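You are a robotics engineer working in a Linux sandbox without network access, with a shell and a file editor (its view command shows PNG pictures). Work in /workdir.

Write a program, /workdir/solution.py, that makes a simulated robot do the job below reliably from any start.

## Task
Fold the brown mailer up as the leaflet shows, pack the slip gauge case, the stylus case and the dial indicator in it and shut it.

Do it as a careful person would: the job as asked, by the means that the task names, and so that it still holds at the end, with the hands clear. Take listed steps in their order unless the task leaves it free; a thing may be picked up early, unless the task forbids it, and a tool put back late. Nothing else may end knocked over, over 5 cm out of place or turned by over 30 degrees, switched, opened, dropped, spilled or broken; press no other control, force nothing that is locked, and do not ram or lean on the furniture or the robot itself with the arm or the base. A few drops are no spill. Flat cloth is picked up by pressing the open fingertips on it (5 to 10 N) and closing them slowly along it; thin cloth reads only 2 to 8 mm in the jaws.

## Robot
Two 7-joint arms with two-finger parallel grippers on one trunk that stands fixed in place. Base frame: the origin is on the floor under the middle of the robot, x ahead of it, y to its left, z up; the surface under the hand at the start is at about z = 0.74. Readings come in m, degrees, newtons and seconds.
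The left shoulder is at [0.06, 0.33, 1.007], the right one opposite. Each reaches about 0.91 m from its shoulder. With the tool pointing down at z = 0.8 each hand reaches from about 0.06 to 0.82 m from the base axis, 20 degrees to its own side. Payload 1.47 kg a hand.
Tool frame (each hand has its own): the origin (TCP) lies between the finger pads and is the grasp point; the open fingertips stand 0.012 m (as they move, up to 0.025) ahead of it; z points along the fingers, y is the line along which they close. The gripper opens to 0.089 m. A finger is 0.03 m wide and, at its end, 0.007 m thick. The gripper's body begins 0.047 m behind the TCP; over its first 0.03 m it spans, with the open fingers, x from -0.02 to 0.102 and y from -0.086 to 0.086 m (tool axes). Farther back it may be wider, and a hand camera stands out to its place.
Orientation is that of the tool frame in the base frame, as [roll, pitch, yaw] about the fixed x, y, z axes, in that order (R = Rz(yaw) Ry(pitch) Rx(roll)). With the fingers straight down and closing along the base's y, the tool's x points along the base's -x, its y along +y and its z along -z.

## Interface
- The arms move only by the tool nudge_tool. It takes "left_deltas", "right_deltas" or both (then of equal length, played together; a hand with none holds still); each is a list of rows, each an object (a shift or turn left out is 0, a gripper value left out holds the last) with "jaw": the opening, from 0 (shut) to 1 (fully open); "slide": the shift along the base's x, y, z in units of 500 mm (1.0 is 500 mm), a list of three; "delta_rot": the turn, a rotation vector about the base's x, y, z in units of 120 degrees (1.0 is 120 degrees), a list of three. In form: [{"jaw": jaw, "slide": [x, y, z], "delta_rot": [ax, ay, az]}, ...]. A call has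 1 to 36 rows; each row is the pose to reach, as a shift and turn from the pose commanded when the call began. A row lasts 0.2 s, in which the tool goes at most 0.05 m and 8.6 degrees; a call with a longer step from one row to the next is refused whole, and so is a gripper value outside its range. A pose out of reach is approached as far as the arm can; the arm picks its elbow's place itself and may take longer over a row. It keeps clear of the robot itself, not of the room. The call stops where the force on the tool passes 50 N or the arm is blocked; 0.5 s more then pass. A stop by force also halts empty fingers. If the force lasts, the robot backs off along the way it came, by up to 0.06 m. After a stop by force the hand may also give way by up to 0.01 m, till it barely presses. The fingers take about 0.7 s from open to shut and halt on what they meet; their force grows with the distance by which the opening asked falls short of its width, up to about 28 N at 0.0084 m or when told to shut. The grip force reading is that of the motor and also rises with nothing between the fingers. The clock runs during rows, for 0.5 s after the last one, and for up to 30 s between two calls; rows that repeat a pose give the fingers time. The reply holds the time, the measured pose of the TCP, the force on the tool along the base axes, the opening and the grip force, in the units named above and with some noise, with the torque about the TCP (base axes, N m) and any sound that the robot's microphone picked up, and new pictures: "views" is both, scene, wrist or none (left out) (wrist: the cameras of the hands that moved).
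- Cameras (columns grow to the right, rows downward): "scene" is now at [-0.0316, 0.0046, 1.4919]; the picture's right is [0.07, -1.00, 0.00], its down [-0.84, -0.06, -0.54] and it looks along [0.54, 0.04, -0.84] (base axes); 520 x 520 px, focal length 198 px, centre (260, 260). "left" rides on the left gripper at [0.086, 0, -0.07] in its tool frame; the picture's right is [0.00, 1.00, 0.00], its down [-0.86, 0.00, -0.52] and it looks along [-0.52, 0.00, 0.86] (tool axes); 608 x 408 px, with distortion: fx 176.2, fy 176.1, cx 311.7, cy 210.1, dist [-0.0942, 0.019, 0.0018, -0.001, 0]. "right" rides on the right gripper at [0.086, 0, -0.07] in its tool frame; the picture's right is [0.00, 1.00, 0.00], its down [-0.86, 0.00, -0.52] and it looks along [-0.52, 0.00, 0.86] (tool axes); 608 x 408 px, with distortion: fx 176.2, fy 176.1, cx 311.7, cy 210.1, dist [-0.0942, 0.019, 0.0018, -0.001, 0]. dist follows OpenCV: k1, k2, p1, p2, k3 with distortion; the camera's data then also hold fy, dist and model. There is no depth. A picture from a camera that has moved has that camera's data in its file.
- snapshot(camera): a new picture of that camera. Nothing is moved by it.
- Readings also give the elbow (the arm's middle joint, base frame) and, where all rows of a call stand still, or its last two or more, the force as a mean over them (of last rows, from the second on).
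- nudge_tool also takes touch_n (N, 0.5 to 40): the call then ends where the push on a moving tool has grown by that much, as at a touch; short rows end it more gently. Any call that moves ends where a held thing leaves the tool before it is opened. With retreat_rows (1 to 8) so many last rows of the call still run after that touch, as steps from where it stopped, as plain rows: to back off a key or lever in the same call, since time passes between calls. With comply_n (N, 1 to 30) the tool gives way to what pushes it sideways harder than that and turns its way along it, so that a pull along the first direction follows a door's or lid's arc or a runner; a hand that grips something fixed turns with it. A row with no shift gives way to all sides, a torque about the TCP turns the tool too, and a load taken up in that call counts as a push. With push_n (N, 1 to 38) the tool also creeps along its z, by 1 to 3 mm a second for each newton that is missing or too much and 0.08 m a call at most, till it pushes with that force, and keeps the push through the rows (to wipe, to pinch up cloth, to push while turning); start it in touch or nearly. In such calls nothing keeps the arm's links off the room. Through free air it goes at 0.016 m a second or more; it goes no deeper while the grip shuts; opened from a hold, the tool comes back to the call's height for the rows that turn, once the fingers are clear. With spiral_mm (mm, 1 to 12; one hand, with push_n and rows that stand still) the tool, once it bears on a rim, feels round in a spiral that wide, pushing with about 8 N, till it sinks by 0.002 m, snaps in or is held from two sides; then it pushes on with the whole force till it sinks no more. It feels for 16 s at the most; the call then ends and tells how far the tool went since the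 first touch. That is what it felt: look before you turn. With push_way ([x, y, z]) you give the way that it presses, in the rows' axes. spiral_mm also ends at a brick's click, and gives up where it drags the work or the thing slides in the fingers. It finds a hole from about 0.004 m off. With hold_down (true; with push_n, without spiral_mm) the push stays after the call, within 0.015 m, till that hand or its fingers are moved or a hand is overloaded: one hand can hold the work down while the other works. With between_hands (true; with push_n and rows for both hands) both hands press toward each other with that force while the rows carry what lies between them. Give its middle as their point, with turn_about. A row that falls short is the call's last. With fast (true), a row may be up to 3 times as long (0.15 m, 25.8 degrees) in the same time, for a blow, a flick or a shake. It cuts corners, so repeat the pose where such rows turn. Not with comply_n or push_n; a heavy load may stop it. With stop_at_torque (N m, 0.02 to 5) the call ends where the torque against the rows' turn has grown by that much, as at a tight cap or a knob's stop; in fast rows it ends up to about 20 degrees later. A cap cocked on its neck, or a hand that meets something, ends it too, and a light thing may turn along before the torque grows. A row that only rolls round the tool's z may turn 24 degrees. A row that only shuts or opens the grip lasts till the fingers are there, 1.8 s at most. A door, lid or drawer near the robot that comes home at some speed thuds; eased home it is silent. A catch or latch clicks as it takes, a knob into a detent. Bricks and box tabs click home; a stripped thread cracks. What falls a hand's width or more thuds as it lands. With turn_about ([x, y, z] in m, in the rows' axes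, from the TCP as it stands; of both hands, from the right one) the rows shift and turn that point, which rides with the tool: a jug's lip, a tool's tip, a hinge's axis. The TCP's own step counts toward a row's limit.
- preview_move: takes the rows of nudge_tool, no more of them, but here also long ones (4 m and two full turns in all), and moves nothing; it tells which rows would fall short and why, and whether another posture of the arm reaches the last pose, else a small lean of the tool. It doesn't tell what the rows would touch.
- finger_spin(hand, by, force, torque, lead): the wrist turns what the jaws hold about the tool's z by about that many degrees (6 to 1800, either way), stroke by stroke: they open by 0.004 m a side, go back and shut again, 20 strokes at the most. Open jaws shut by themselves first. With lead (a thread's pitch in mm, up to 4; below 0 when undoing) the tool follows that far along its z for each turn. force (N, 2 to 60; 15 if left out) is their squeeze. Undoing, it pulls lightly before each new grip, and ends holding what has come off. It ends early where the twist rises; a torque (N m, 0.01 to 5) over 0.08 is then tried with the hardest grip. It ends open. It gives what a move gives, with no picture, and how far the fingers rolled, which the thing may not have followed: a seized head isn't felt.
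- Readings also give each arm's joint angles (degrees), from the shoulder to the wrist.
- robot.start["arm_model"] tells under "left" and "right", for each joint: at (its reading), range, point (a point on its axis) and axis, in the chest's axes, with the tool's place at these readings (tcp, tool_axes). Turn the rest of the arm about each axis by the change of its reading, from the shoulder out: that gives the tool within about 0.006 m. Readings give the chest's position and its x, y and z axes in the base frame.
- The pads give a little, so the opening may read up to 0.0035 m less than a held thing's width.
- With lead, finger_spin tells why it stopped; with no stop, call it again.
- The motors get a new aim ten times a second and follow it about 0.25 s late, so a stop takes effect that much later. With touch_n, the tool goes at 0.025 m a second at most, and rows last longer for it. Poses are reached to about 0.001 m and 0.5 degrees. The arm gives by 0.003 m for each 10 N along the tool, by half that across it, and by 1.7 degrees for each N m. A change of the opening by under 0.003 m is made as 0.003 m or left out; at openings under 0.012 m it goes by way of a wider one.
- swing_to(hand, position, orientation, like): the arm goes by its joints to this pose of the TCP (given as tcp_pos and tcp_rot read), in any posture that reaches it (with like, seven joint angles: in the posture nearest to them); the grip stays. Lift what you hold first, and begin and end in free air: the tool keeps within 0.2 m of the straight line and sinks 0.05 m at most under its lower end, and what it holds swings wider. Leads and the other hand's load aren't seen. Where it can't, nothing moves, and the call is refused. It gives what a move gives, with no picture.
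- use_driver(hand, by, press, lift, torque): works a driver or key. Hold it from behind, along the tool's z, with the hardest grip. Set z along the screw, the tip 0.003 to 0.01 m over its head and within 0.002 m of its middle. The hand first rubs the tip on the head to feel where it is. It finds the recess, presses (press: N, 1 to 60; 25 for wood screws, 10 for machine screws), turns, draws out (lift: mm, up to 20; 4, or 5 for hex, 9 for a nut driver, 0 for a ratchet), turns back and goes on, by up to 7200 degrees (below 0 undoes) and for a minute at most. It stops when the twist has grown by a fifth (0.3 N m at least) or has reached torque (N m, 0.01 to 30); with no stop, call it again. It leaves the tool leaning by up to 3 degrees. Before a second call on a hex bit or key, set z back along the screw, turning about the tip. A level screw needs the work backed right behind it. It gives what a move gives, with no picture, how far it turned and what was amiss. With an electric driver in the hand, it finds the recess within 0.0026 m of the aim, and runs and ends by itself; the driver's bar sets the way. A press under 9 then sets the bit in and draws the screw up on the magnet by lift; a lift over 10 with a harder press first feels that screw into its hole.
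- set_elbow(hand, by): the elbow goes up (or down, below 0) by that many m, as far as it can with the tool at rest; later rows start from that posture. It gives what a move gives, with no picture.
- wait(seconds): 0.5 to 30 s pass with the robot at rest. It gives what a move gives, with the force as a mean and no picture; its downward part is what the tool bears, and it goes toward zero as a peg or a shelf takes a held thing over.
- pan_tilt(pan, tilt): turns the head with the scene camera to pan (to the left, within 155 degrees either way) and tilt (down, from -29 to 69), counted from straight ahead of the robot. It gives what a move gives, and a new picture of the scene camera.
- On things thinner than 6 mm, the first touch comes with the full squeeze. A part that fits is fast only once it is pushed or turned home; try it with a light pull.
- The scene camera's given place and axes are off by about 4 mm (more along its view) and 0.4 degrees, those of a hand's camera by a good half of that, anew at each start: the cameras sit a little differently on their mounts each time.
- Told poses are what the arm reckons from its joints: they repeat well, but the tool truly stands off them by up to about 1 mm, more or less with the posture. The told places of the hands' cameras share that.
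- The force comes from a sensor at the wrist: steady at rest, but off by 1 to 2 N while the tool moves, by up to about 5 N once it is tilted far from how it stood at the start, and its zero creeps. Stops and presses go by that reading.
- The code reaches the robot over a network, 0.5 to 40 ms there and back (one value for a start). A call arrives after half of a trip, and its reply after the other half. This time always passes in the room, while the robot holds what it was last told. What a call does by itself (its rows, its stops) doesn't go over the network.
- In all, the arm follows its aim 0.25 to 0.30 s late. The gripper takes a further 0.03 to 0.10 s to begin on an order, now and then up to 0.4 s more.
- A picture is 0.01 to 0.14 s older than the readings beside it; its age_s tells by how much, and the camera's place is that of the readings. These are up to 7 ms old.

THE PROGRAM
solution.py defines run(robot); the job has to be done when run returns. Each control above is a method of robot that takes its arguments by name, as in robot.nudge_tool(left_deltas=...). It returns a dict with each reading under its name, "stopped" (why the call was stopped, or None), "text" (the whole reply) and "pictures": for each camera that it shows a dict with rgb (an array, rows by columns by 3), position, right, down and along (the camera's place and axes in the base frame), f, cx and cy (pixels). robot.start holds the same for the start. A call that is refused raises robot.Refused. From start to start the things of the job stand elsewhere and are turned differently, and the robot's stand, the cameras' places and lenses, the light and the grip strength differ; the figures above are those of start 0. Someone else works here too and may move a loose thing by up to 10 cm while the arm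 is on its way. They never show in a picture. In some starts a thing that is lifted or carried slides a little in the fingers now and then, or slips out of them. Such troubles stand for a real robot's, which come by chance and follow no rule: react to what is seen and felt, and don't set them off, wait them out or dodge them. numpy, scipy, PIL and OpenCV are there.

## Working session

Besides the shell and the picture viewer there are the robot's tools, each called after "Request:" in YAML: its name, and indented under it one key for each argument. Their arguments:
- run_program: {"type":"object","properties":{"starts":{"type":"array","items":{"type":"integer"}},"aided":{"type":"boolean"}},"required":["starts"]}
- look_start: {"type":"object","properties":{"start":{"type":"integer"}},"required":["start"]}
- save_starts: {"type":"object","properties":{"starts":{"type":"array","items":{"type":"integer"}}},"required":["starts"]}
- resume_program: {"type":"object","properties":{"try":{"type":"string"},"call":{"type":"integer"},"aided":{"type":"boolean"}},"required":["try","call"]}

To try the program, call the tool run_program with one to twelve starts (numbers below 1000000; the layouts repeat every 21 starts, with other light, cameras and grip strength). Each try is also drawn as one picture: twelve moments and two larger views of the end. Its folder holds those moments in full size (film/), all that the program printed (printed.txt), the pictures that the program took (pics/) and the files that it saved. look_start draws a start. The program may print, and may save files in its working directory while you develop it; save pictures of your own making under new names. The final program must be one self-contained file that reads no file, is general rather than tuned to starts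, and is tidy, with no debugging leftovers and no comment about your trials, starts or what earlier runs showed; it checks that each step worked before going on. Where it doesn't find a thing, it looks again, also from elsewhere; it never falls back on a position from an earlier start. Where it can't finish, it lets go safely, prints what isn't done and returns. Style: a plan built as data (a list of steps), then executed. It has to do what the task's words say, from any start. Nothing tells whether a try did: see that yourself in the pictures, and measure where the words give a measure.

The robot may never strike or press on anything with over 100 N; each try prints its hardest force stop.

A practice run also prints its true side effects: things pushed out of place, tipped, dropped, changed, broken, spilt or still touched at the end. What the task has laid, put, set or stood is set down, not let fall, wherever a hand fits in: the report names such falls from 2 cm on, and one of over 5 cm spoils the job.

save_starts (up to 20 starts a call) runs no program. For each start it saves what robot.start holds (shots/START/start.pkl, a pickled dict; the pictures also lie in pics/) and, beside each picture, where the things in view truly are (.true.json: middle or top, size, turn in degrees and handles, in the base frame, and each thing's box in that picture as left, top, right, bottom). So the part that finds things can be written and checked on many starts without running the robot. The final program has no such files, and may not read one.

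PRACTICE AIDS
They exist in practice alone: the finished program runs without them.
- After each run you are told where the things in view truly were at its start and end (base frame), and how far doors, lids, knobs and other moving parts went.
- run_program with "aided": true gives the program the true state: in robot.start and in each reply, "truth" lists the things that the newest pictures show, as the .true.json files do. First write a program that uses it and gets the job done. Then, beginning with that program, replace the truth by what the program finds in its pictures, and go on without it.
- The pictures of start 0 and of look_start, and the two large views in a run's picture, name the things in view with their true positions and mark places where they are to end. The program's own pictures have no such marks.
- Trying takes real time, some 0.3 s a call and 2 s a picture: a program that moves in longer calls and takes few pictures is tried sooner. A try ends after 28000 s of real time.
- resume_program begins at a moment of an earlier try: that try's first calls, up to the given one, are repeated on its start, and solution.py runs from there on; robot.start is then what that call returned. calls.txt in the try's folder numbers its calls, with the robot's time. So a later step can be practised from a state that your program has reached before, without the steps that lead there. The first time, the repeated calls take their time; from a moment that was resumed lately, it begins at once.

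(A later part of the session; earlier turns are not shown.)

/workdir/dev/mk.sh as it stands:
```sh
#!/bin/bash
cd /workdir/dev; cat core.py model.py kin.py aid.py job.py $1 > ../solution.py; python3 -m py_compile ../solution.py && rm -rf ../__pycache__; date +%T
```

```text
truly, at the end (base frame, m): brown mailer middle [0.498, -0.007, 0.741], turned -90.0 degrees; slip gauge case middle [0.603, -0.474, 0.749], turned 125.0 degrees; brown mailer inside top [0.502, -0.007, 0.743], turned -90.0 degrees; stylus case middle [0.483, -0.473, 0.748], turned 125.0 degrees; dial indicator middle [0.559, 0.422, 0.748], turned 74.0 degrees; brown mailer left lid wing middle [0.579, 0.104, 0.866], turned to -1.3 degrees (shut 90.0, open 0.0); brown mailer left front ear middle [0.449, 0.086, 0.781], turned to 91.6 degrees (shut 90.0, open 0.0); brown mailer lid middle [0.579, -0.007, 0.865], turned to 2.8 degrees (shut 90.0, open 0.0); brown mailer left back ear middle [0.537, 0.087, 0.777], turned to 91.9 degrees (shut 90.0, open 0.0); brown mailer tuck flap middle [0.59, -0.007, 0.953], turned to 0.0 degrees (shut 90.0, open 0.0); brown mailer right front ear middle [0.45, -0.101, 0.781], turned to 93.3 degrees (shut 90.0, open 0.0); brown mailer right lid wing middle [0.58, -0.118, 0.866], turned to -1.1 degrees (shut 90.0, open 0.0); brown mailer front wall middle [0.424, -0.008, 0.771], turned to 67.8 degrees (shut 90.0, open 0.0); brown mailer left outer wall middle [0.497, 0.124, 0.742], turned to 0.2 degrees (shut 90.0, open 0.0); brown mailer left wall top middle [0.497, 0.159, 0.742], turned to -0.7 degrees (shut 90.0, open 0.0); brown mailer right back ear middle [0.538, -0.101, 0.777], turned to 93.0 degrees (shut 90.0, open 0.0)
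truly, parts that move: brown mailer left lid wing turns from 90 (shut) to 0 (open) degrees: 0 at the start, -4.8 to 1.2 on the way, -1.3 at the end; brown mailer left back ear turns from 90 (shut) to 0 (open) degrees: 0 at the start, -6.1 to 172 on the way, 91.9 at the end; brown mailer lid turns from 90 (shut) to 0 (open) degrees: -0 at the start, -2.8 to 8.1 on the way, 2.8 at the end; brown mailer left wall top turns from 90 (shut) to 0 (open) degrees: 0 at the start, -0.7 to 4.7 on the way, -0.7 at the end; brown mailer left inner wall turns from 90 (shut) to 0 (open) degrees: 0 at the start, 0 to 0.9 on the way, 0.6 at the end; brown mailer left outer wall turns from 90 (shut) to 0 (open) degrees: 0 at the start, -0.3 to 2.2 on the way, 0.2 at the end; brown mailer back wall turns from 90 (shut) to 0 (open) degrees: -0 at the start, -0.6 to 90.1 on the way, 79.6 at the end; brown mailer tuck flap turns from 90 (shut) to 0 (open) degrees: -0 at the start, -0 to 0.1 on the way, 0 at the end
Could not set the walls square: the walls do not come upright.
Not done: set the walls square; roll the right wall over its ears; click the right tabs home; take hold of the right wall; let go of the left ears; roll the left wall over its ears; click the left tabs home; let go of the right wall; bring the elbows up; pack the slip gauge case; pack the stylus case; pack the dial indicator; fold the wings in; take hold of the tuck flap; fold the tuck flap; shut the lid.

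start 14: the program ran to its end; ended at 287 s after 168 calls; force stops 0; side effects: none; picture: runs/047_start14/film.png
truly, at the start (base frame, m): brown mailer middle [0.484, 0.007, 0.741], turned -98.0 degrees; slip gauge case middle [0.777, -0.346, 0.749], turned -138.0 degrees; brown mailer inside top [0.488, 0.007, 0.743], turned -98.0 degrees; stylus case middle [0.447, -0.288, 0.748], turned -54.0 degrees; dial indicator middle [0.523, 0.336, 0.748], turned -25.0 degrees; brown mailer left front ear middle [0.41, 0.141, 0.741], turned to -0.0 degrees (shut 90.0, open 0.0); brown mailer left wall top middle [0.508, 0.172, 0.741], turned to 0.0 degrees (shut 90.0, open 0.0); brown mailer left inner wall middle [0.513, 0.207, 0.741], turned to 0.0 degrees (shut 90.0, open 0.0); brown mailer left outer wall middle [0.503, 0.137, 0.741], turned to 0.0 degrees (shut 90.0, open 0.0); brown mailer front wall middle [0.391, 0.02, 0.741], turned to 0.0 degrees (shut 90.0, open 0.0); brown mailer left back ear middle [0.593, 0.115, 0.741], turned to 0.0 degrees (shut 90.0, open 0.0); brown mailer right inner wall middle [0.455, -0.193, 0.741], turned to 0.0 degrees (shut 90.0, open 0.0); brown mailer right wall top middle [0.46, -0.158, 0.741], turned to 0.0 degrees (shut 90.0, open 0.0); brown mailer back wall middle [0.577, -0.006, 0.741], turned to -0.0 degrees (shut 90.0, open 0.0); brown mailer right outer wall middle [0.465, -0.123, 0.741], turned to 0.0 degrees (shut 90.0, open 0.0); brown mailer right front ear middle [0.375, -0.101, 0.741], turned to -0.0 degrees (shut 90.0, open 0.0)
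truly, at the end (base frame, m): brown mailer middle [0.498, -0.004, 0.742], turned -88.0 degrees; slip gauge case middle [0.67, -0.471, 0.749], turned -55.0 degrees; brown mailer inside top [0.502, -0.004, 0.743], turned -88.0 degrees; stylus case middle [0.459, -0.47, 0.748], turned -55.0 degrees; dial indicator middle [0.525, 0.429, 0.748], turned -36.0 degrees; brown mailer right front ear middle [0.427, -0.128, 0.77], turned to -1.1 degrees (shut 90.0, open 0.0); brown mailer left front ear middle [0.42, 0.116, 0.77], turned to -1.1 degrees (shut 90.0, open 0.0); brown mailer right outer wall middle [0.502, -0.135, 0.742], turned to 0.3 degrees (shut 90.0, open 0.0); brown mailer right wall top middle [0.503, -0.171, 0.742], turned to 0.1 degrees (shut 90.0, open 0.0); brown mailer left outer wall middle [0.494, 0.127, 0.742], turned to 0.0 degrees (shut 90.0, open 0.0); brown mailer left wall top middle [0.493, 0.163, 0.742], turned to -0.6 degrees (shut 90.0, open 0.0); brown mailer right inner wall middle [0.504, -0.206, 0.742], turned to 0.1 degrees (shut 90.0, open 0.0); brown mailer left inner wall middle [0.492, 0.198, 0.742], turned to 0.5 degrees (shut 90.0, open 0.0); brown mailer front wall middle [0.424, -0.006, 0.771], turned to 67.4 degrees (shut 90.0, open 0.0); brown mailer right back ear middle [0.594, -0.123, 0.742], turned to 1.3 degrees (shut 90.0, open 0.0); brown mailer left back ear middle [0.587, 0.121, 0.742], turned to 1.2 degrees (shut 90.0, open 0.0)
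truly, parts that move: brown mailer left front ear turns from 90 (shut) to 0 (open) degrees: -0 at the start, -2 to -0 on the way, -1.1 at the end; brown mailer left wall top turns from 90 (shut) to 0 (open) degrees: 0 at the start, -0.6 to 3.1 on the way, -0.6 at the end; brown mailer left inner wall turns from 90 (shut) to 0 (open) degrees: 0 at the start, 0 to 0.7 on the way, 0.5 at the end; brown mailer left outer wall turns from 90 (shut) to 0 (open) degrees: 0 at the start, 0 to 2.2 on the way, 0 at the end; brown mailer front wall turns from 90 (shut) to 0 (open) degrees: 0 at the start, 0 to 135.8 on the way, 67.4 at the end; brown mailer left back ear turns from 90 (shut) to 0 (open) degrees: 0 at the start, 0 to 1.6 on the way, 1.2 at the end; brown mailer right inner wall turns from 90 (shut) to 0 (open) degrees: 0 at the start, 0 to 0.1 on the way, 0.1 at the end; brown mailer right wall top turns from 90 (shut) to 0 (open) degrees: 0 at the start, 0 to 0.2 on the way, 0.1 at the end
Could not fold the back wall up: the back wall does not stay up.
Not done: fold the back wall up; fold the right ears in; let go of the front wall; fold the left ears in; set the walls square; roll the right wall over its ears; click the right tabs home; take hold of the right wall; let go of the left ears; roll the left wall over its ears; click the left tabs home; let go of the right wall; bring the elbows up; pack the slip gauge case; pack the stylus case; pack the dial indicator; fold the wings in; take hold of the tuck flap; fold the tuck flap; shut the lid.
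```

```bash
cd /workdir; ls; wc -l src/*.py; cat src/mk.sh; cat dev/sum.py
```

```text
dev
pics
runs
shots
solution.py
src
start0
  122 src/a_geometry.py
   85 src/b_model.py
  194 src/c_arms.py
  245 src/d_vision.py
  790 src/e_job.py
   18 src/f_run.py
   18 src/t_loc.py
   87 src/t_mock.py
   24 src/t_show.py
   24 src/t_v1.py
   15 src/t_v2.py
   70 src/z_dev.py
 1692 total
#!/bin/bash
# mk.sh            dev build;   mk.sh RUN INDEX [STOP]  resume build;   mk.sh final
cd /workdir/src
if [ "$1" = final ]; then cat [a-f]_*.py | grep -v '#D$' > ../solution.py
else cat [a-f]_*.py z_dev.py > ../solution.py
 if [ -n "$2" ]; then l=$(grep -h "^$2 " ../runs/$1*/states.txt | tail -1); echo "RESUME = pickle.loads(zlib.decompress(base64.b64decode('$(echo $l | cut -d' ' -f3)')))" >> ../solution.py; echo "resume $(basename ../runs/$1*) call $(echo $l | cut -d' ' -f2)"; fi
 [ -n "$3" ] && echo "STOP_AT = $3" >> ../solution.py
fi
python3 -m py_compile ../solution.py && rm -rf ../__pycache__; date +%T
"""sum.py RUN [all|STEP..]: anomalies of each try of a run"""
import sys,glob,re
for d in sorted(glob.glob(f'/workdir/runs/{sys.argv[1]}*')):
    try: L=open(d+'/log.txt').read().split('\n')
    except OSError: continue
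    print('##',d.split('/')[-1]); step=''; errs=[]; full=sys.argv[2:]; out=[]; fine=''; tb=False; prev=''
    for l in L:
        l=re.sub(r' [lr][bf]e=(89|90|91)\b','',l); q=re.findall(r'q\[([^]]*)\]',l)
        if l.startswith('=='): step=l.split()[1]; continue
        if 'all' in full or step in full: print(step,l[:210]); continue
        l=re.sub(r'q\[[^]]*\]','',l); show=False
        if l.startswith('FAILED'): tb=True
        if l.startswith('failed'): tb=False; show=True
        if tb: show='Trouble:' in l or 'Error' in l or 'Refused' in l
        if l.startswith('  fit'):
            w=l.split(); show=w[1]=='5' and step not in '01' or step not in '01' and int(w[-2])<4.5*int(w[-1])
        if l.startswith(('looked','calibrated')):
            m=re.search(r'B\(([^,]*),([^,]*),',l); errs.append(f'{m[1]},{m[2]}' if m else '?')
        if l.startswith('   fine'): fine=re.search(r'\] \S+ (\[[^]]*\])',l)[1]
        if l.startswith(('STOP','  packed','site','END','end','mounts','Traceback','st failed','NOTE')) or 'None' in l and l.startswith(('  hover','  items')): show='left the tool' not in l or step in('1','17','18','19')
        if l.startswith('  astray'):
            v=[float(x) for x in re.search(r'\[([^]]*)\]',l)[1].split()]; show=not(v[2]<-4 and abs(v[0])<5 and abs(v[1])<5)
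        if l.startswith(('parked','stroked t')) and step=='1': out.append(l[0])
        F=[[float(x) for x in f.split(',')] for f in re.findall(r'F\(([^)]*)\)',l)]
        if any(max(abs(f[0]),abs(f[1]))>(12 if f[2]>12 or step=='3' else 5) for f in F) or (l.startswith(('over','set ','inside','gripped','shoved')) and step!='3' and any(abs(f[2])>5 for f in F)): show=True
        m=re.search(r'B\(([^,]*),([^,]*),[^;]*;([^)]*)\)',l)
        if m and step not in('0','1') and (max(abs(float(m[1])),abs(float(m[2])))>(12 if step in'34' else 7 if step=='23' else 4) or abs(float(m[3]))>2): show=True
        if l.startswith('roll110') and not re.search(r'[lr]wt=(9\d|10\d)',l): show=True
        if any(abs(float(x.split(',')[6]))>172 or abs(float(x.split(',')[0]))>170 for x in q): l+=' QLIM'; show=True
        if 'heard' in l and 'click, click' not in l: show=True
        if show: print(step,l[:190])
    print('moves',''.join(out),'walls',fine,'errs',' '.join(errs))
```

```bash
cd /workdir/src; cat a_geometry.py b_model.py
```

```text
"""Folds a roll-end mailer, packs three things in it and shuts it.

Lengths are in mm and angles in degrees. The mailer's own frame has its origin on the table under the middle of
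the box's floor, X to the right, Y toward the lid and Z up.
"""
import re

import cv2
import numpy as np
from scipy.spatial.transform import Rotation

HANDS = ('left', 'right')
SIDE = {'left': -1, 'right': 1}
OTHER = {'left': 'right', 'right': 'left'}
TABLE = 740.0
FULL = 88.8
UP = np.array([0., 0., 1.])


class Trouble(Exception):
    """A step did not work."""


def require(fact, complaint):
    if not fact:
        raise Trouble(complaint)


# ---------------------------------------------------------------- geometry

def sin(angle):
    return np.sin(np.radians(angle))


def cos(angle):
    return np.cos(np.radians(angle))


def wrapped(angle, period=360):
    return (angle + period / 2) % period - period / 2


def length(v):
    return float(np.linalg.norm(v))


def unit(v):
    return np.asarray(v, float) / length(v)


def turn(axis, angle):
    x, y, z = unit(axis)
    cross = np.array([[0, -z, y], [z, 0, -x], [-y, x, 0]])
    return np.eye(3) + sin(angle) * cross + (1 - cos(angle)) * cross @ cross


def twist(R, R0):
    """The rotation vector from R0 to R."""
    return Rotation.from_matrix(R @ R0.T).as_rotvec(degrees=True)


def twisted(vector):
    return Rotation.from_rotvec(vector, degrees=True).as_matrix()


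def rigid(R, p):
    T = np.eye(4)
    T[:3, :3], T[:3, 3] = R, p
    return T


def lying(place):
    """The frame of a thing that lies on the table at x, y, yaw."""
    return rigid(turn(UP, place[2]), [place[0], place[1], TABLE])


def about(point, axis, angle):
    R = turn(axis, angle)
    return rigid(R, np.asarray(point, float) - R @ np.asarray(point, float))


def carry(T, points):
    return np.asarray(points, float) @ T[:3, :3].T + T[:3, 3]


def at_height(points, z):
    points = np.asarray(points, float)
    return np.concatenate([points, np.full(points.shape[:-1] + (1,), z)], -1)


def lattice(*axes):
    return np.stack(np.meshgrid(*axes, indexing='ij'), -1).reshape(-1, len(axes)).astype(float)


def rectangle(x0, x1, y0, y1):
    return [(x0, y0), (x1, y0), (x1, y1), (x0, y1)]


def filling(outline, spacing):
    """Points spread over a convex outline."""
    outline = np.asarray(outline, np.float32)
    spans = [np.linspace(a + 1, b - 1, int((b - a) / spacing) + 2) for a, b in zip(outline.min(0), outline.max(0))]
    return np.array([p for p in lattice(*spans) if cv2.pointPolygonTest(outline, tuple(p), False) >= 0])


def ramp(first, *legs):
    """The rows of values from first on through legs, each a number of rows and the values that it ends at."""
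    rows = [np.array(first, float)]
    for count, *values in legs:
        rows += list(np.linspace(rows[-1], values, count + 1)[1:])
    return rows[1:]


def between(start, poses, step, angle):
    """The poses on from start, with more put between them so that no step is longer than that."""
    p0, R0 = start
    for p, R in poses:
        v = twist(R, R0)
        count = max(1, int(np.ceil(max(length(p - p0) / step, length(v) / angle))))
        for k in range(1, count + 1):
            yield p0 + (p - p0) * k / count, twisted(v * k / count) @ R0
        p0, R0 = p, R


# ---------------------------------------------------------------- the mailer and the things to pack

HALF_X, HALF_Y, WALL, CARD = 98.3, 61.5, 65.0, 3.0
MID = CARD / 2
LID_CREASE, TUCK_CREASE, WING_CREASE, EAR_CREASE = 126.5, 246.2, 87.3, 95.0


def panels():
    """Each panel of the flat blank: its parent, a point of its crease, its outward direction and its outline."""
    table = {
        'floor': (None, None, None, rectangle(-HALF_X, HALF_X, -HALF_Y, HALF_Y)),
        'front wall': ('floor', (0, -HALF_Y), (0, -1), rectangle(-EAR_CREASE, EAR_CREASE, -HALF_Y - WALL, -HALF_Y)),
        'back wall': ('floor', (0, HALF_Y), (0, 1), rectangle(-EAR_CREASE, EAR_CREASE, HALF_Y, LID_CREASE)),
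        'lid': ('back wall', (0, LID_CREASE), (0, 1), rectangle(-WING_CREASE, WING_CREASE, LID_CREASE, TUCK_CREASE)),
        'tuck': ('lid', (0, TUCK_CREASE), (0, 1), [(-82, TUCK_CREASE), (82, TUCK_CREASE), (82, 288), (77, 299), (66, 303.5),
                                                   (-66, 303.5), (-77, 299), (-82, 288)]),
    }
    ear = np.array([(EAR_CREASE, 64), (152, 64), (152, 108), (128, 121), (EAR_CREASE, 124.5)])
    wing = np.array([(WING_CREASE, 127.5), (104, 132), (119, 143), (143, 178), (143, 218), (WING_CREASE, 237)])
    for side, s in SIDE.items():
        for name, parent, crease, outline in (
                ('front ear', 'front wall', EAR_CREASE, ear * (1, -1)),
                ('back ear', 'back wall', EAR_CREASE, ear),
                ('wing', 'lid', WING_CREASE, wing),
                ('outer wall', 'floor', HALF_X, rectangle(HALF_X, 163.3, -62, 62)),
                ('wall top', f'{side} outer wall', 163.3, rectangle(163.3, 170, -60, 60)),
                ('inner wall', f'{side} wall top', 170, [(170, -59), (232, -56), (232, 56), (170, 59)])):
            table[f'{side} {name}'] = (parent, (s * crease, 0), (s, 0), np.array(outline) * (s, 1))
    return table


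PANELS = panels()


def folded(folds):
    """For each panel, what takes it from its place in the flat blank to its place at these fold angles."""
    moved = {}
    for name, (parent, point, outward, _) in PANELS.items():
        moved[name] = moved[parent] if parent else np.eye(4)
        if folds.get(name):
            moved[name] = moved[name] @ about([*point, MID], [outward[1], -outward[0], 0], folds[name])
    return moved


def prism(outline, foot, top):
    return np.vstack([at_height(outline, foot), at_height(outline, top)])


SLABS = {name: prism(panel[3], 0, CARD) for name, panel in PANELS.items()}
SPECKS = {name: at_height(filling(panel[3], 30), CARD) for name, panel in PANELS.items()}


def mailer_parts(place, folds, points=SLABS):
    """The corners, or other points, of each panel in the base frame."""
    frame = lying(place)
    return [carry(frame @ T, points[name]) for name, T in folded(folds).items()]


class Item:
    """A thing to pack.

    Its outline lies about the place of the grip, with its length along x, and shows between two heights. Its
    tones lie in a range; at its edge they fall through three levels. It is set down in the box at the X of its
    berth, with the hand leaning by lean, and then pushed on to the X of shove.
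    """

    def __init__(self, outline, heights, tones, edge, berth, shove=0, lean=0, stem=0):
        self.outline, self.heights, self.tones, self.edge = np.array(outline), heights, tones, edge
        self.berth, self.shove, self.lean, self.stem, self.top = berth, shove, lean, stem, heights[1]
        self.width = np.ptp(self.outline[:, 1])
        self.radius = np.linalg.norm(self.outline, axis=1).max()

    def parts(self, place):
        return [carry(lying(place), prism(self.outline, *self.heights))]


CARD_EDGE = (0.5, 0, -0.55)
ITEMS = {
    'slip gauge case': Item(rectangle(-42.5, 42.5, -22, 22), (1, 18), (0.4, 2.8), (0.3, 0.2, -0.4), berth=24, shove=55),
    'stylus case': Item(rectangle(-37.5, 37.5, -15, 15), (1, 17), (2.8, 12), (0.2, 1.3, 0.1), berth=0, shove=17),
    'dial indicator': Item([(21.5 * cos(a), 21.5 * sin(a)) for a in range(0, 360, 15)], (15, 16), (-0.3, 0.65),
                           (-0.25, -0.4, -0.6), berth=-35, lean=7, stem=50),
}
```

```bash
cd /workdir/src; cat c_arms.py f_run.py z_dev.py
```

```text
# ---------------------------------------------------------------- the arms

def aim(along, camera):
    """The tool's axes with the fingers pointing along that way and the camera on that side."""
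    z = unit(along)
    x = unit(np.asarray(camera, float) - z * (z @ np.asarray(camera, float)))
    return np.stack([x, np.cross(z, x), z], 1)


def from_side(s, lean):
    return aim([-s * sin(lean), 0, -cos(lean)], [-s * cos(lean), 0, sin(lean)])


def from_front(lean):
    return aim([0, sin(lean), -cos(lean)], [0, -cos(lean), -sin(lean)])


def tips_ahead(opening):
    return np.sqrt(55.0 ** 2 - (opening / 2 - 9) ** 2) - 29.9


DOWN = aim(-UP, [-1, 0, 0])
STAY = (None, None, None)
POSTURES = {
    'elbow up': (22, 9, 6, 119, -4, 49, -149),
    'elbow out': (-90, 75, 84, 135, -47, 52, -155),
    'over the wing': (-34, 50, 101, 83, -50, 104, -164),
    'level': (-26, 22, 28, 135, 86, 80, -19),
    'camera out': (20, 0, 10, 110, 0, 70, 110),
}


class Dropped(Trouble):
    """A carried thing left the fingers."""


class Linkage:
    """The kinematics of one arm."""

    def __init__(self, start, hand):
        model = start['arm_model'][hand]
        chest = rigid(np.array(start['chest axes']).T, np.array(start['chest position']) * 1000)
        self.at = np.array(model['at'])
        self.low, self.high = np.array(model['range']).T
        self.points = carry(chest, np.array(model['point']) * 1000)
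        self.axes = np.array([chest[:3, :3] @ unit(a) for a in model['axis']])
        self.cross = np.array([np.cross(np.eye(3), a) for a in self.axes])
        tool = Rotation.from_matrix(np.array(model['tool_axes']).T).as_matrix()
        self.tool = chest @ rigid(tool, np.array(model['tcp']) * 1000)

    def forward(self, q):
        """The tool's pose, and a point and the direction of each joint's axis."""
        angles = (q - self.at)[:, None, None]
        turns = np.eye(3) + sin(angles) * self.cross + (1 - cos(angles)) * self.cross @ self.cross
        R, p, points, axes = np.eye(3), np.zeros(3), [], []
        for point, axis, step in zip(self.points, self.axes, turns):
            points.append(R @ point + p)
            axes.append(R @ axis)
            R = R @ step
            p = points[-1] - R @ point
        return R @ self.tool[:3, 3] + p, R @ self.tool[:3, :3], np.array(points), np.array(axes)

    def solve(self, q, p, R, rounds=12):
        """The posture nearest to q that reaches the pose, and by how much it misses."""
        for _ in range(rounds):
            here, facing, points, axes = self.forward(q)
            error = np.concatenate([(p - here) / 300, np.radians(twist(R, facing))])
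            miss = length(error)
            if miss < 1e-3:
                break
            J = np.hstack([np.cross(axes, here - points) / 300, axes]).T
            for _ in range(2):
                step = np.degrees(J.T @ np.linalg.solve(J @ J.T + 1e-3 * np.eye(6), error * min(1, 0.4 / miss)))
                blocked = ((q <= self.low) & (step < 0)) | ((q >= self.high) & (step > 0))
                if not blocked.any():
                    break
                J = J * ~blocked
            q = np.clip(q + step, self.low, self.high)
        return q, miss

    def margin(self, q, poses):
        """How near the joints come to their ends along these poses; -1 if the arm cannot follow them."""
        least = 90
        for p, R in between(self.forward(q)[:2], poses, 60, 15):
            q, miss = self.solve(q, p, R)
            if miss > 0.01:
                return -1
            least = min(least, *(q - self.low), *(self.high - q))
        return least


class Arms:
    """Moves the hands through points, each a position, an orientation and an opening, or None for no change."""

    def __init__(self, robot):
        self.robot, self.last = robot, robot.start
        self.clicks = 0
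        self.carried = {}
        self.goal = {hand: self.pose(hand) for hand in HANDS}
        self.links = {hand: Linkage(robot.start, hand) for hand in HANDS}

    def pose(self, hand):
        return (np.array(self.last[hand + '_tcp_pos']) * 1000,
                Rotation.from_euler('xyz', self.last[hand + '_tcp_rot'], degrees=True).as_matrix())

    def force(self, hand):
        return np.array(self.last[hand + '_contact_force'])

    def opening(self, hand):
        return self.last[hand + '_gripper_width'] * 1000

    def joints(self, hand):
        return np.array(self.last[hand + '_joint angles'])

    def sync(self, *hands):
        self.goal.update({hand: self.pose(hand) for hand in hands})

    def note(self, reply):
        self.last = reply
        self.clicks += sum(line.count('click') for line in reply['text'].split('\n') if line.startswith('heard'))

    def wait(self, seconds):
        self.note(self.robot.wait(seconds=seconds))

    def can_follow(self, hand, points):
        return self.links[hand].margin(self.joints(hand), [point[:2] for point in points]) > 6

    def swing(self, hand, posture, R):
        """Changes the arm's posture, high up and away from the work."""
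        p = np.array([420, -220 * SIDE[hand], TABLE + 330])
        here = self.goal[hand][0]
        if here[2] < p[2] - 40:
            self.move({hand: [(np.array([*here[:2], p[2] - 40]), None, None)]})
        like, _ = self.links[hand].solve(np.array(POSTURES[posture], float), p, R, rounds=40)
        self.note(self.robot.swing_to(hand=hand, position=(p / 1000).tolist(), like=like.tolist(),
                                      orientation=Rotation.from_matrix(R).as_euler('xyz', degrees=True).tolist()))
        self.sync(hand)
        dbg('SWING', hand, posture, like.round(), self.joints(hand), self.last['t'], self.last['stopped'])  #D
        require(length(self.goal[hand][0] - p) < 30, f'the {hand} arm did not get into its posture')

    def rows(self, paths, step):
        """The paths cut into rows that the hands go through together."""
        rows = {hand: [(*self.goal[hand], None)] for hand in paths}
        for index in range(max(map(len, paths.values()))):
            legs = {}
            for hand, path in paths.items():
                (p0, R0, _), (p, R, jaw) = rows[hand][-1], path[index] if index < len(path) else STAY
                legs[hand] = (p0, R0, np.zeros(3) if p is None else p - p0, np.zeros(3) if R is None else twist(R, R0), jaw)
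            count = max(1, *(int(np.ceil(max(length(leg[2]) / step, length(leg[3]) / 8.3))) for leg in legs.values()))
            for hand, (p0, R0, shift, roll, jaw) in legs.items():
                rows[hand] += [(p0 + shift * k / count, twisted(roll * k / count) @ R0, jaw) for k in range(1, count + 1)]
        return {hand: path[1:] for hand, path in rows.items()}

    def deltas(self, hand, rows):
        p0, R0 = self.goal[hand]
        return [{'slide': ((p - p0) / 500).tolist(), 'delta_rot': (twist(R, R0) / 120).tolist(),
                 **({} if jaw is None else {'jaw': float(np.clip(jaw / FULL, 0, 1))})} for p, R, jaw in rows]

    def move(self, paths, step=40, **options):
        """Tells whether the hands came to the end of their paths, and not to a touch."""
        restarts = 0
        while any(paths.values()):
            rows = self.rows(paths, step)
            self.note(self.robot.nudge_tool(**{hand + '_deltas': self.deltas(hand, rows[hand][:36]) for hand in rows}, **options))
            stopped, done = self.last['stopped'], 36
            if stopped:
                dbg('STOP', stopped) if 'as much' not in stopped else None  #D
                self.sync(*(HANDS if 'left the tool' in stopped else rows))
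            else:
                for hand in rows:
                    self.arrive(hand, *rows[hand][:36][-1][:2], pushing='push_n' in options)
            for hand, width in self.carried.items():
                if self.opening(hand) < width - 9:
                    self.carried = {}
                    raise Dropped('it slipped out of the fingers')
            if stopped and 'left the tool' in stopped and restarts < 6:
                row = re.search(r'row (\d+)', stopped)
                done, restarts = int(row.group(1)) - 1 if row else 0, restarts + 1
            elif stopped:
                require('touch_n' in options, stopped)
                return False
            paths = {hand: rows[hand][done:] for hand in rows}
        return True

    def arrive(self, hand, p, R, pushing):
        """Keeps track of the pose that the next rows count from."""
        here, facing = self.pose(hand)
        miss, askew, give = length(here - p), length(twist(facing, R)), length(self.force(hand))
        require(pushing or (miss < 20 + give and askew < 6), f'the {hand} hand fell short by {miss:.0f} mm and {askew:.0f} degrees')
        astray = pushing or miss > 1.0 + 0.8 * give or askew > 0.8 + 0.5 * give
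        self.goal[hand] = (here, facing) if astray else (p, R)
        dbg('  astray', hand, (here - p).round(1), round(askew, 1), round(give, 1), self.last['t']) if astray and not pushing and miss + askew > 3 else None  #D


def run(robot):
    job = Job(robot)
    for index, (words, step, *arguments) in enumerate(PLAN):
        if skip(job, index, words): continue  #D
        try:
            step(job, *arguments)
        except (Trouble, robot.Refused) as trouble:
            failed(job)  #D
            print(f'Could not {words}: {trouble}.')
            print('Not done:', '; '.join(later[0] for later in PLAN[index:]) + '.')
            try:
                job.let_go()
            except (Trouble, robot.Refused) as further:
                print(f'Could not take the hands away: {further}.')
            return
    print('The mailer is folded, packed and shut.')


# ---- development only
import time, pickle, base64, zlib, traceback
np.set_printoptions(precision=2, suppress=True, linewidth=200)
_LOG = open('log.txt', 'w'); _T0 = time.time(); _TRUTH = {}; _CALLS = [0]
RESUME = None
STOP_AT = None
def dbg(*a):
    _LOG.write(' '.join(str(x) for x in a) + '\n'); _LOG.flush()
def _things(rep):
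    return {x['name']: x for x in rep.get('truth') or []}
class Spy:
    def __init__(s, robot):
        s._r = robot; s.Refused = robot.Refused; s.start = dict(robot.start); s.truth = _things(robot.start)
        if RESUME: s.start.update(RESUME['model']); _CALLS[0] = RESUME['call']
    def __getattr__(s, name):
        def call(**k):
            _CALLS[0] += 1
            r = getattr(s._r, name)(**k)
            if r.get('truth'): s.truth = _things(r); _TRUTH.update(s.truth)
            if name == 'snapshot' and r.get('truth'): open('truths.txt', 'a').write(repr((_CALLS[0], k['camera'], r['truth'])) + '\n')
            return r
        return call
def truth_item(j, name, inbox=False):
    t = j.arms.robot.truth.get(name)
    if not t: return None
    c = np.array(t['centre']) * 1000; yaw = t['yaw']
    if ITEMS[name].stem: c = c + [-13 * sin(yaw), 13 * cos(yaw), 0]; yaw -= 90
    if inbox: return carry(np.linalg.inv(lying(j.place)), c).round(), round(wrapped(yaw - j.place[2])), t['tilt']
    return np.array([*c[:2], wrapped(yaw)]).round()
def st(*a, **k):
    try: _st(*a, **k)
    except Exception: dbg('st failed', traceback.format_exc()[-200:])
def _st(j, tag, q=False, look=False):
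    a = j.arms; rep = a.last; th = a.robot.truth; m = th.get('brown mailer')
    ab = lambda n: ''.join(w[0] for w in n.split()[2:]) if 'lid' != n[13:] else 'lid'
    f = lambda v, d=0: ','.join(f'{x:.{int(d)}f}' for x in v)
    out = [] if look else [f"{h[0].upper()}({f(j.tip(h))})F({f(j.axes.T @ a.force(h))})w{a.opening(h):.0f}" + (f"q[{f(a.joints(h))}]" if q else '') for h in HANDS]
    if look: out = [f"P({f(j.place, 1)})", ' '.join(f"{k}~{j.folds[k]:.0f}" for k in ('front wall', 'back wall', 'lid') if j.folds[k])]
    box = f"B({f(carry(np.linalg.inv(lying(j.place)), np.array(m['centre']) * 1000), look)};{wrapped(m['yaw'] - j.place[2]):.0f})" + (f"t{m['tilt']}" if m['tilt'] else '') if m else ''
    known = lambda n, t: abs(t['now'] - j.folds.get(n[13:].replace('lid wing', 'wing').replace('tuck flap', 'tuck'), 0)) < 2.5 and not (look and n[13:] in ('front wall', 'back wall') and t['now'] > 3)
    heard = ' '.join(l for l in rep['text'].split('\n') if l.startswith('heard'))
    dbg(f"{tag} t{rep['t']:.0f}", *out, box, ' '.join(f"{ab(n)}={t['now']:.0f}" for n, t in sorted(th.items()) if 'now' in t and not known(n, t)), heard)
def fine(j, hand='left', names=('front wall', 'back wall')):
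    th = j.arms.robot.truth; m = th.get('brown mailer')
    dbg('   fine', j.tip(hand).round(1), (j.axes.T @ j.arms.force(hand)).round(1), round(j.arms.opening(hand), 1), [th.get('brown mailer ' + n, {}).get('now') for n in names], m and carry(np.linalg.inv(lying(j.place)), np.array(m['centre']) * 1000).round(1))
def skip(j, index, words):
    if RESUME and index < RESUME['index']: return True
    if RESUME and index == RESUME['index']:
        s = RESUME['job']
        for k in ('place', 'site', 'folds', 'lying', 'slid'): setattr(j, k, s[k])
        if s['chart']: j.chart = Chart.__new__(Chart); j.chart.__dict__.update(s['chart'])
        j.eyes.casts.update(s['casts']); j.eyes.mounts.update(s['mounts']); j.arms.goal = s['goal']; j.arms.clicks = s['clicks']; j.arms.last = {**s['last'], **j.arms.last}
    if STOP_AT is not None and index >= STOP_AT: return True
    s = {k: getattr(j, k) for k in ('place', 'site', 'folds', 'lying', 'slid')}
    s.update(chart=j.chart and j.chart.__dict__, casts=j.eyes.casts, mounts=j.eyes.mounts, goal=j.arms.goal, clicks=j.arms.clicks, last={k: v for k, v in j.arms.last.items() if k not in ('pictures', 'truth')})
    state = dict(index=index, call=_CALLS[0], job=s, model={k: j.arms.robot.start[k] for k in ('arm_model', 'chest axes', 'chest position')})
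    open('states.txt', 'a').write(f"{index} {_CALLS[0]} {base64.b64encode(zlib.compress(pickle.dumps(state))).decode()}\n")
    dbg(f"== {index} {words} call {_CALLS[0]} t{j.arms.last['t']:.0f} real {time.time() - _T0:.0f}")
    return False
def failed(j):
    dbg('FAILED', traceback.format_exc()[-700:])
    if j.place is not None: st(j, 'failed', True)
    j.eyes.views('scene', *HANDS)
_run = run
def run(robot):
    try: _run(Spy(robot))
    except Exception: dbg(traceback.format_exc()[-1500:]); raise
    dbg('END real', round(time.time() - _T0))
```

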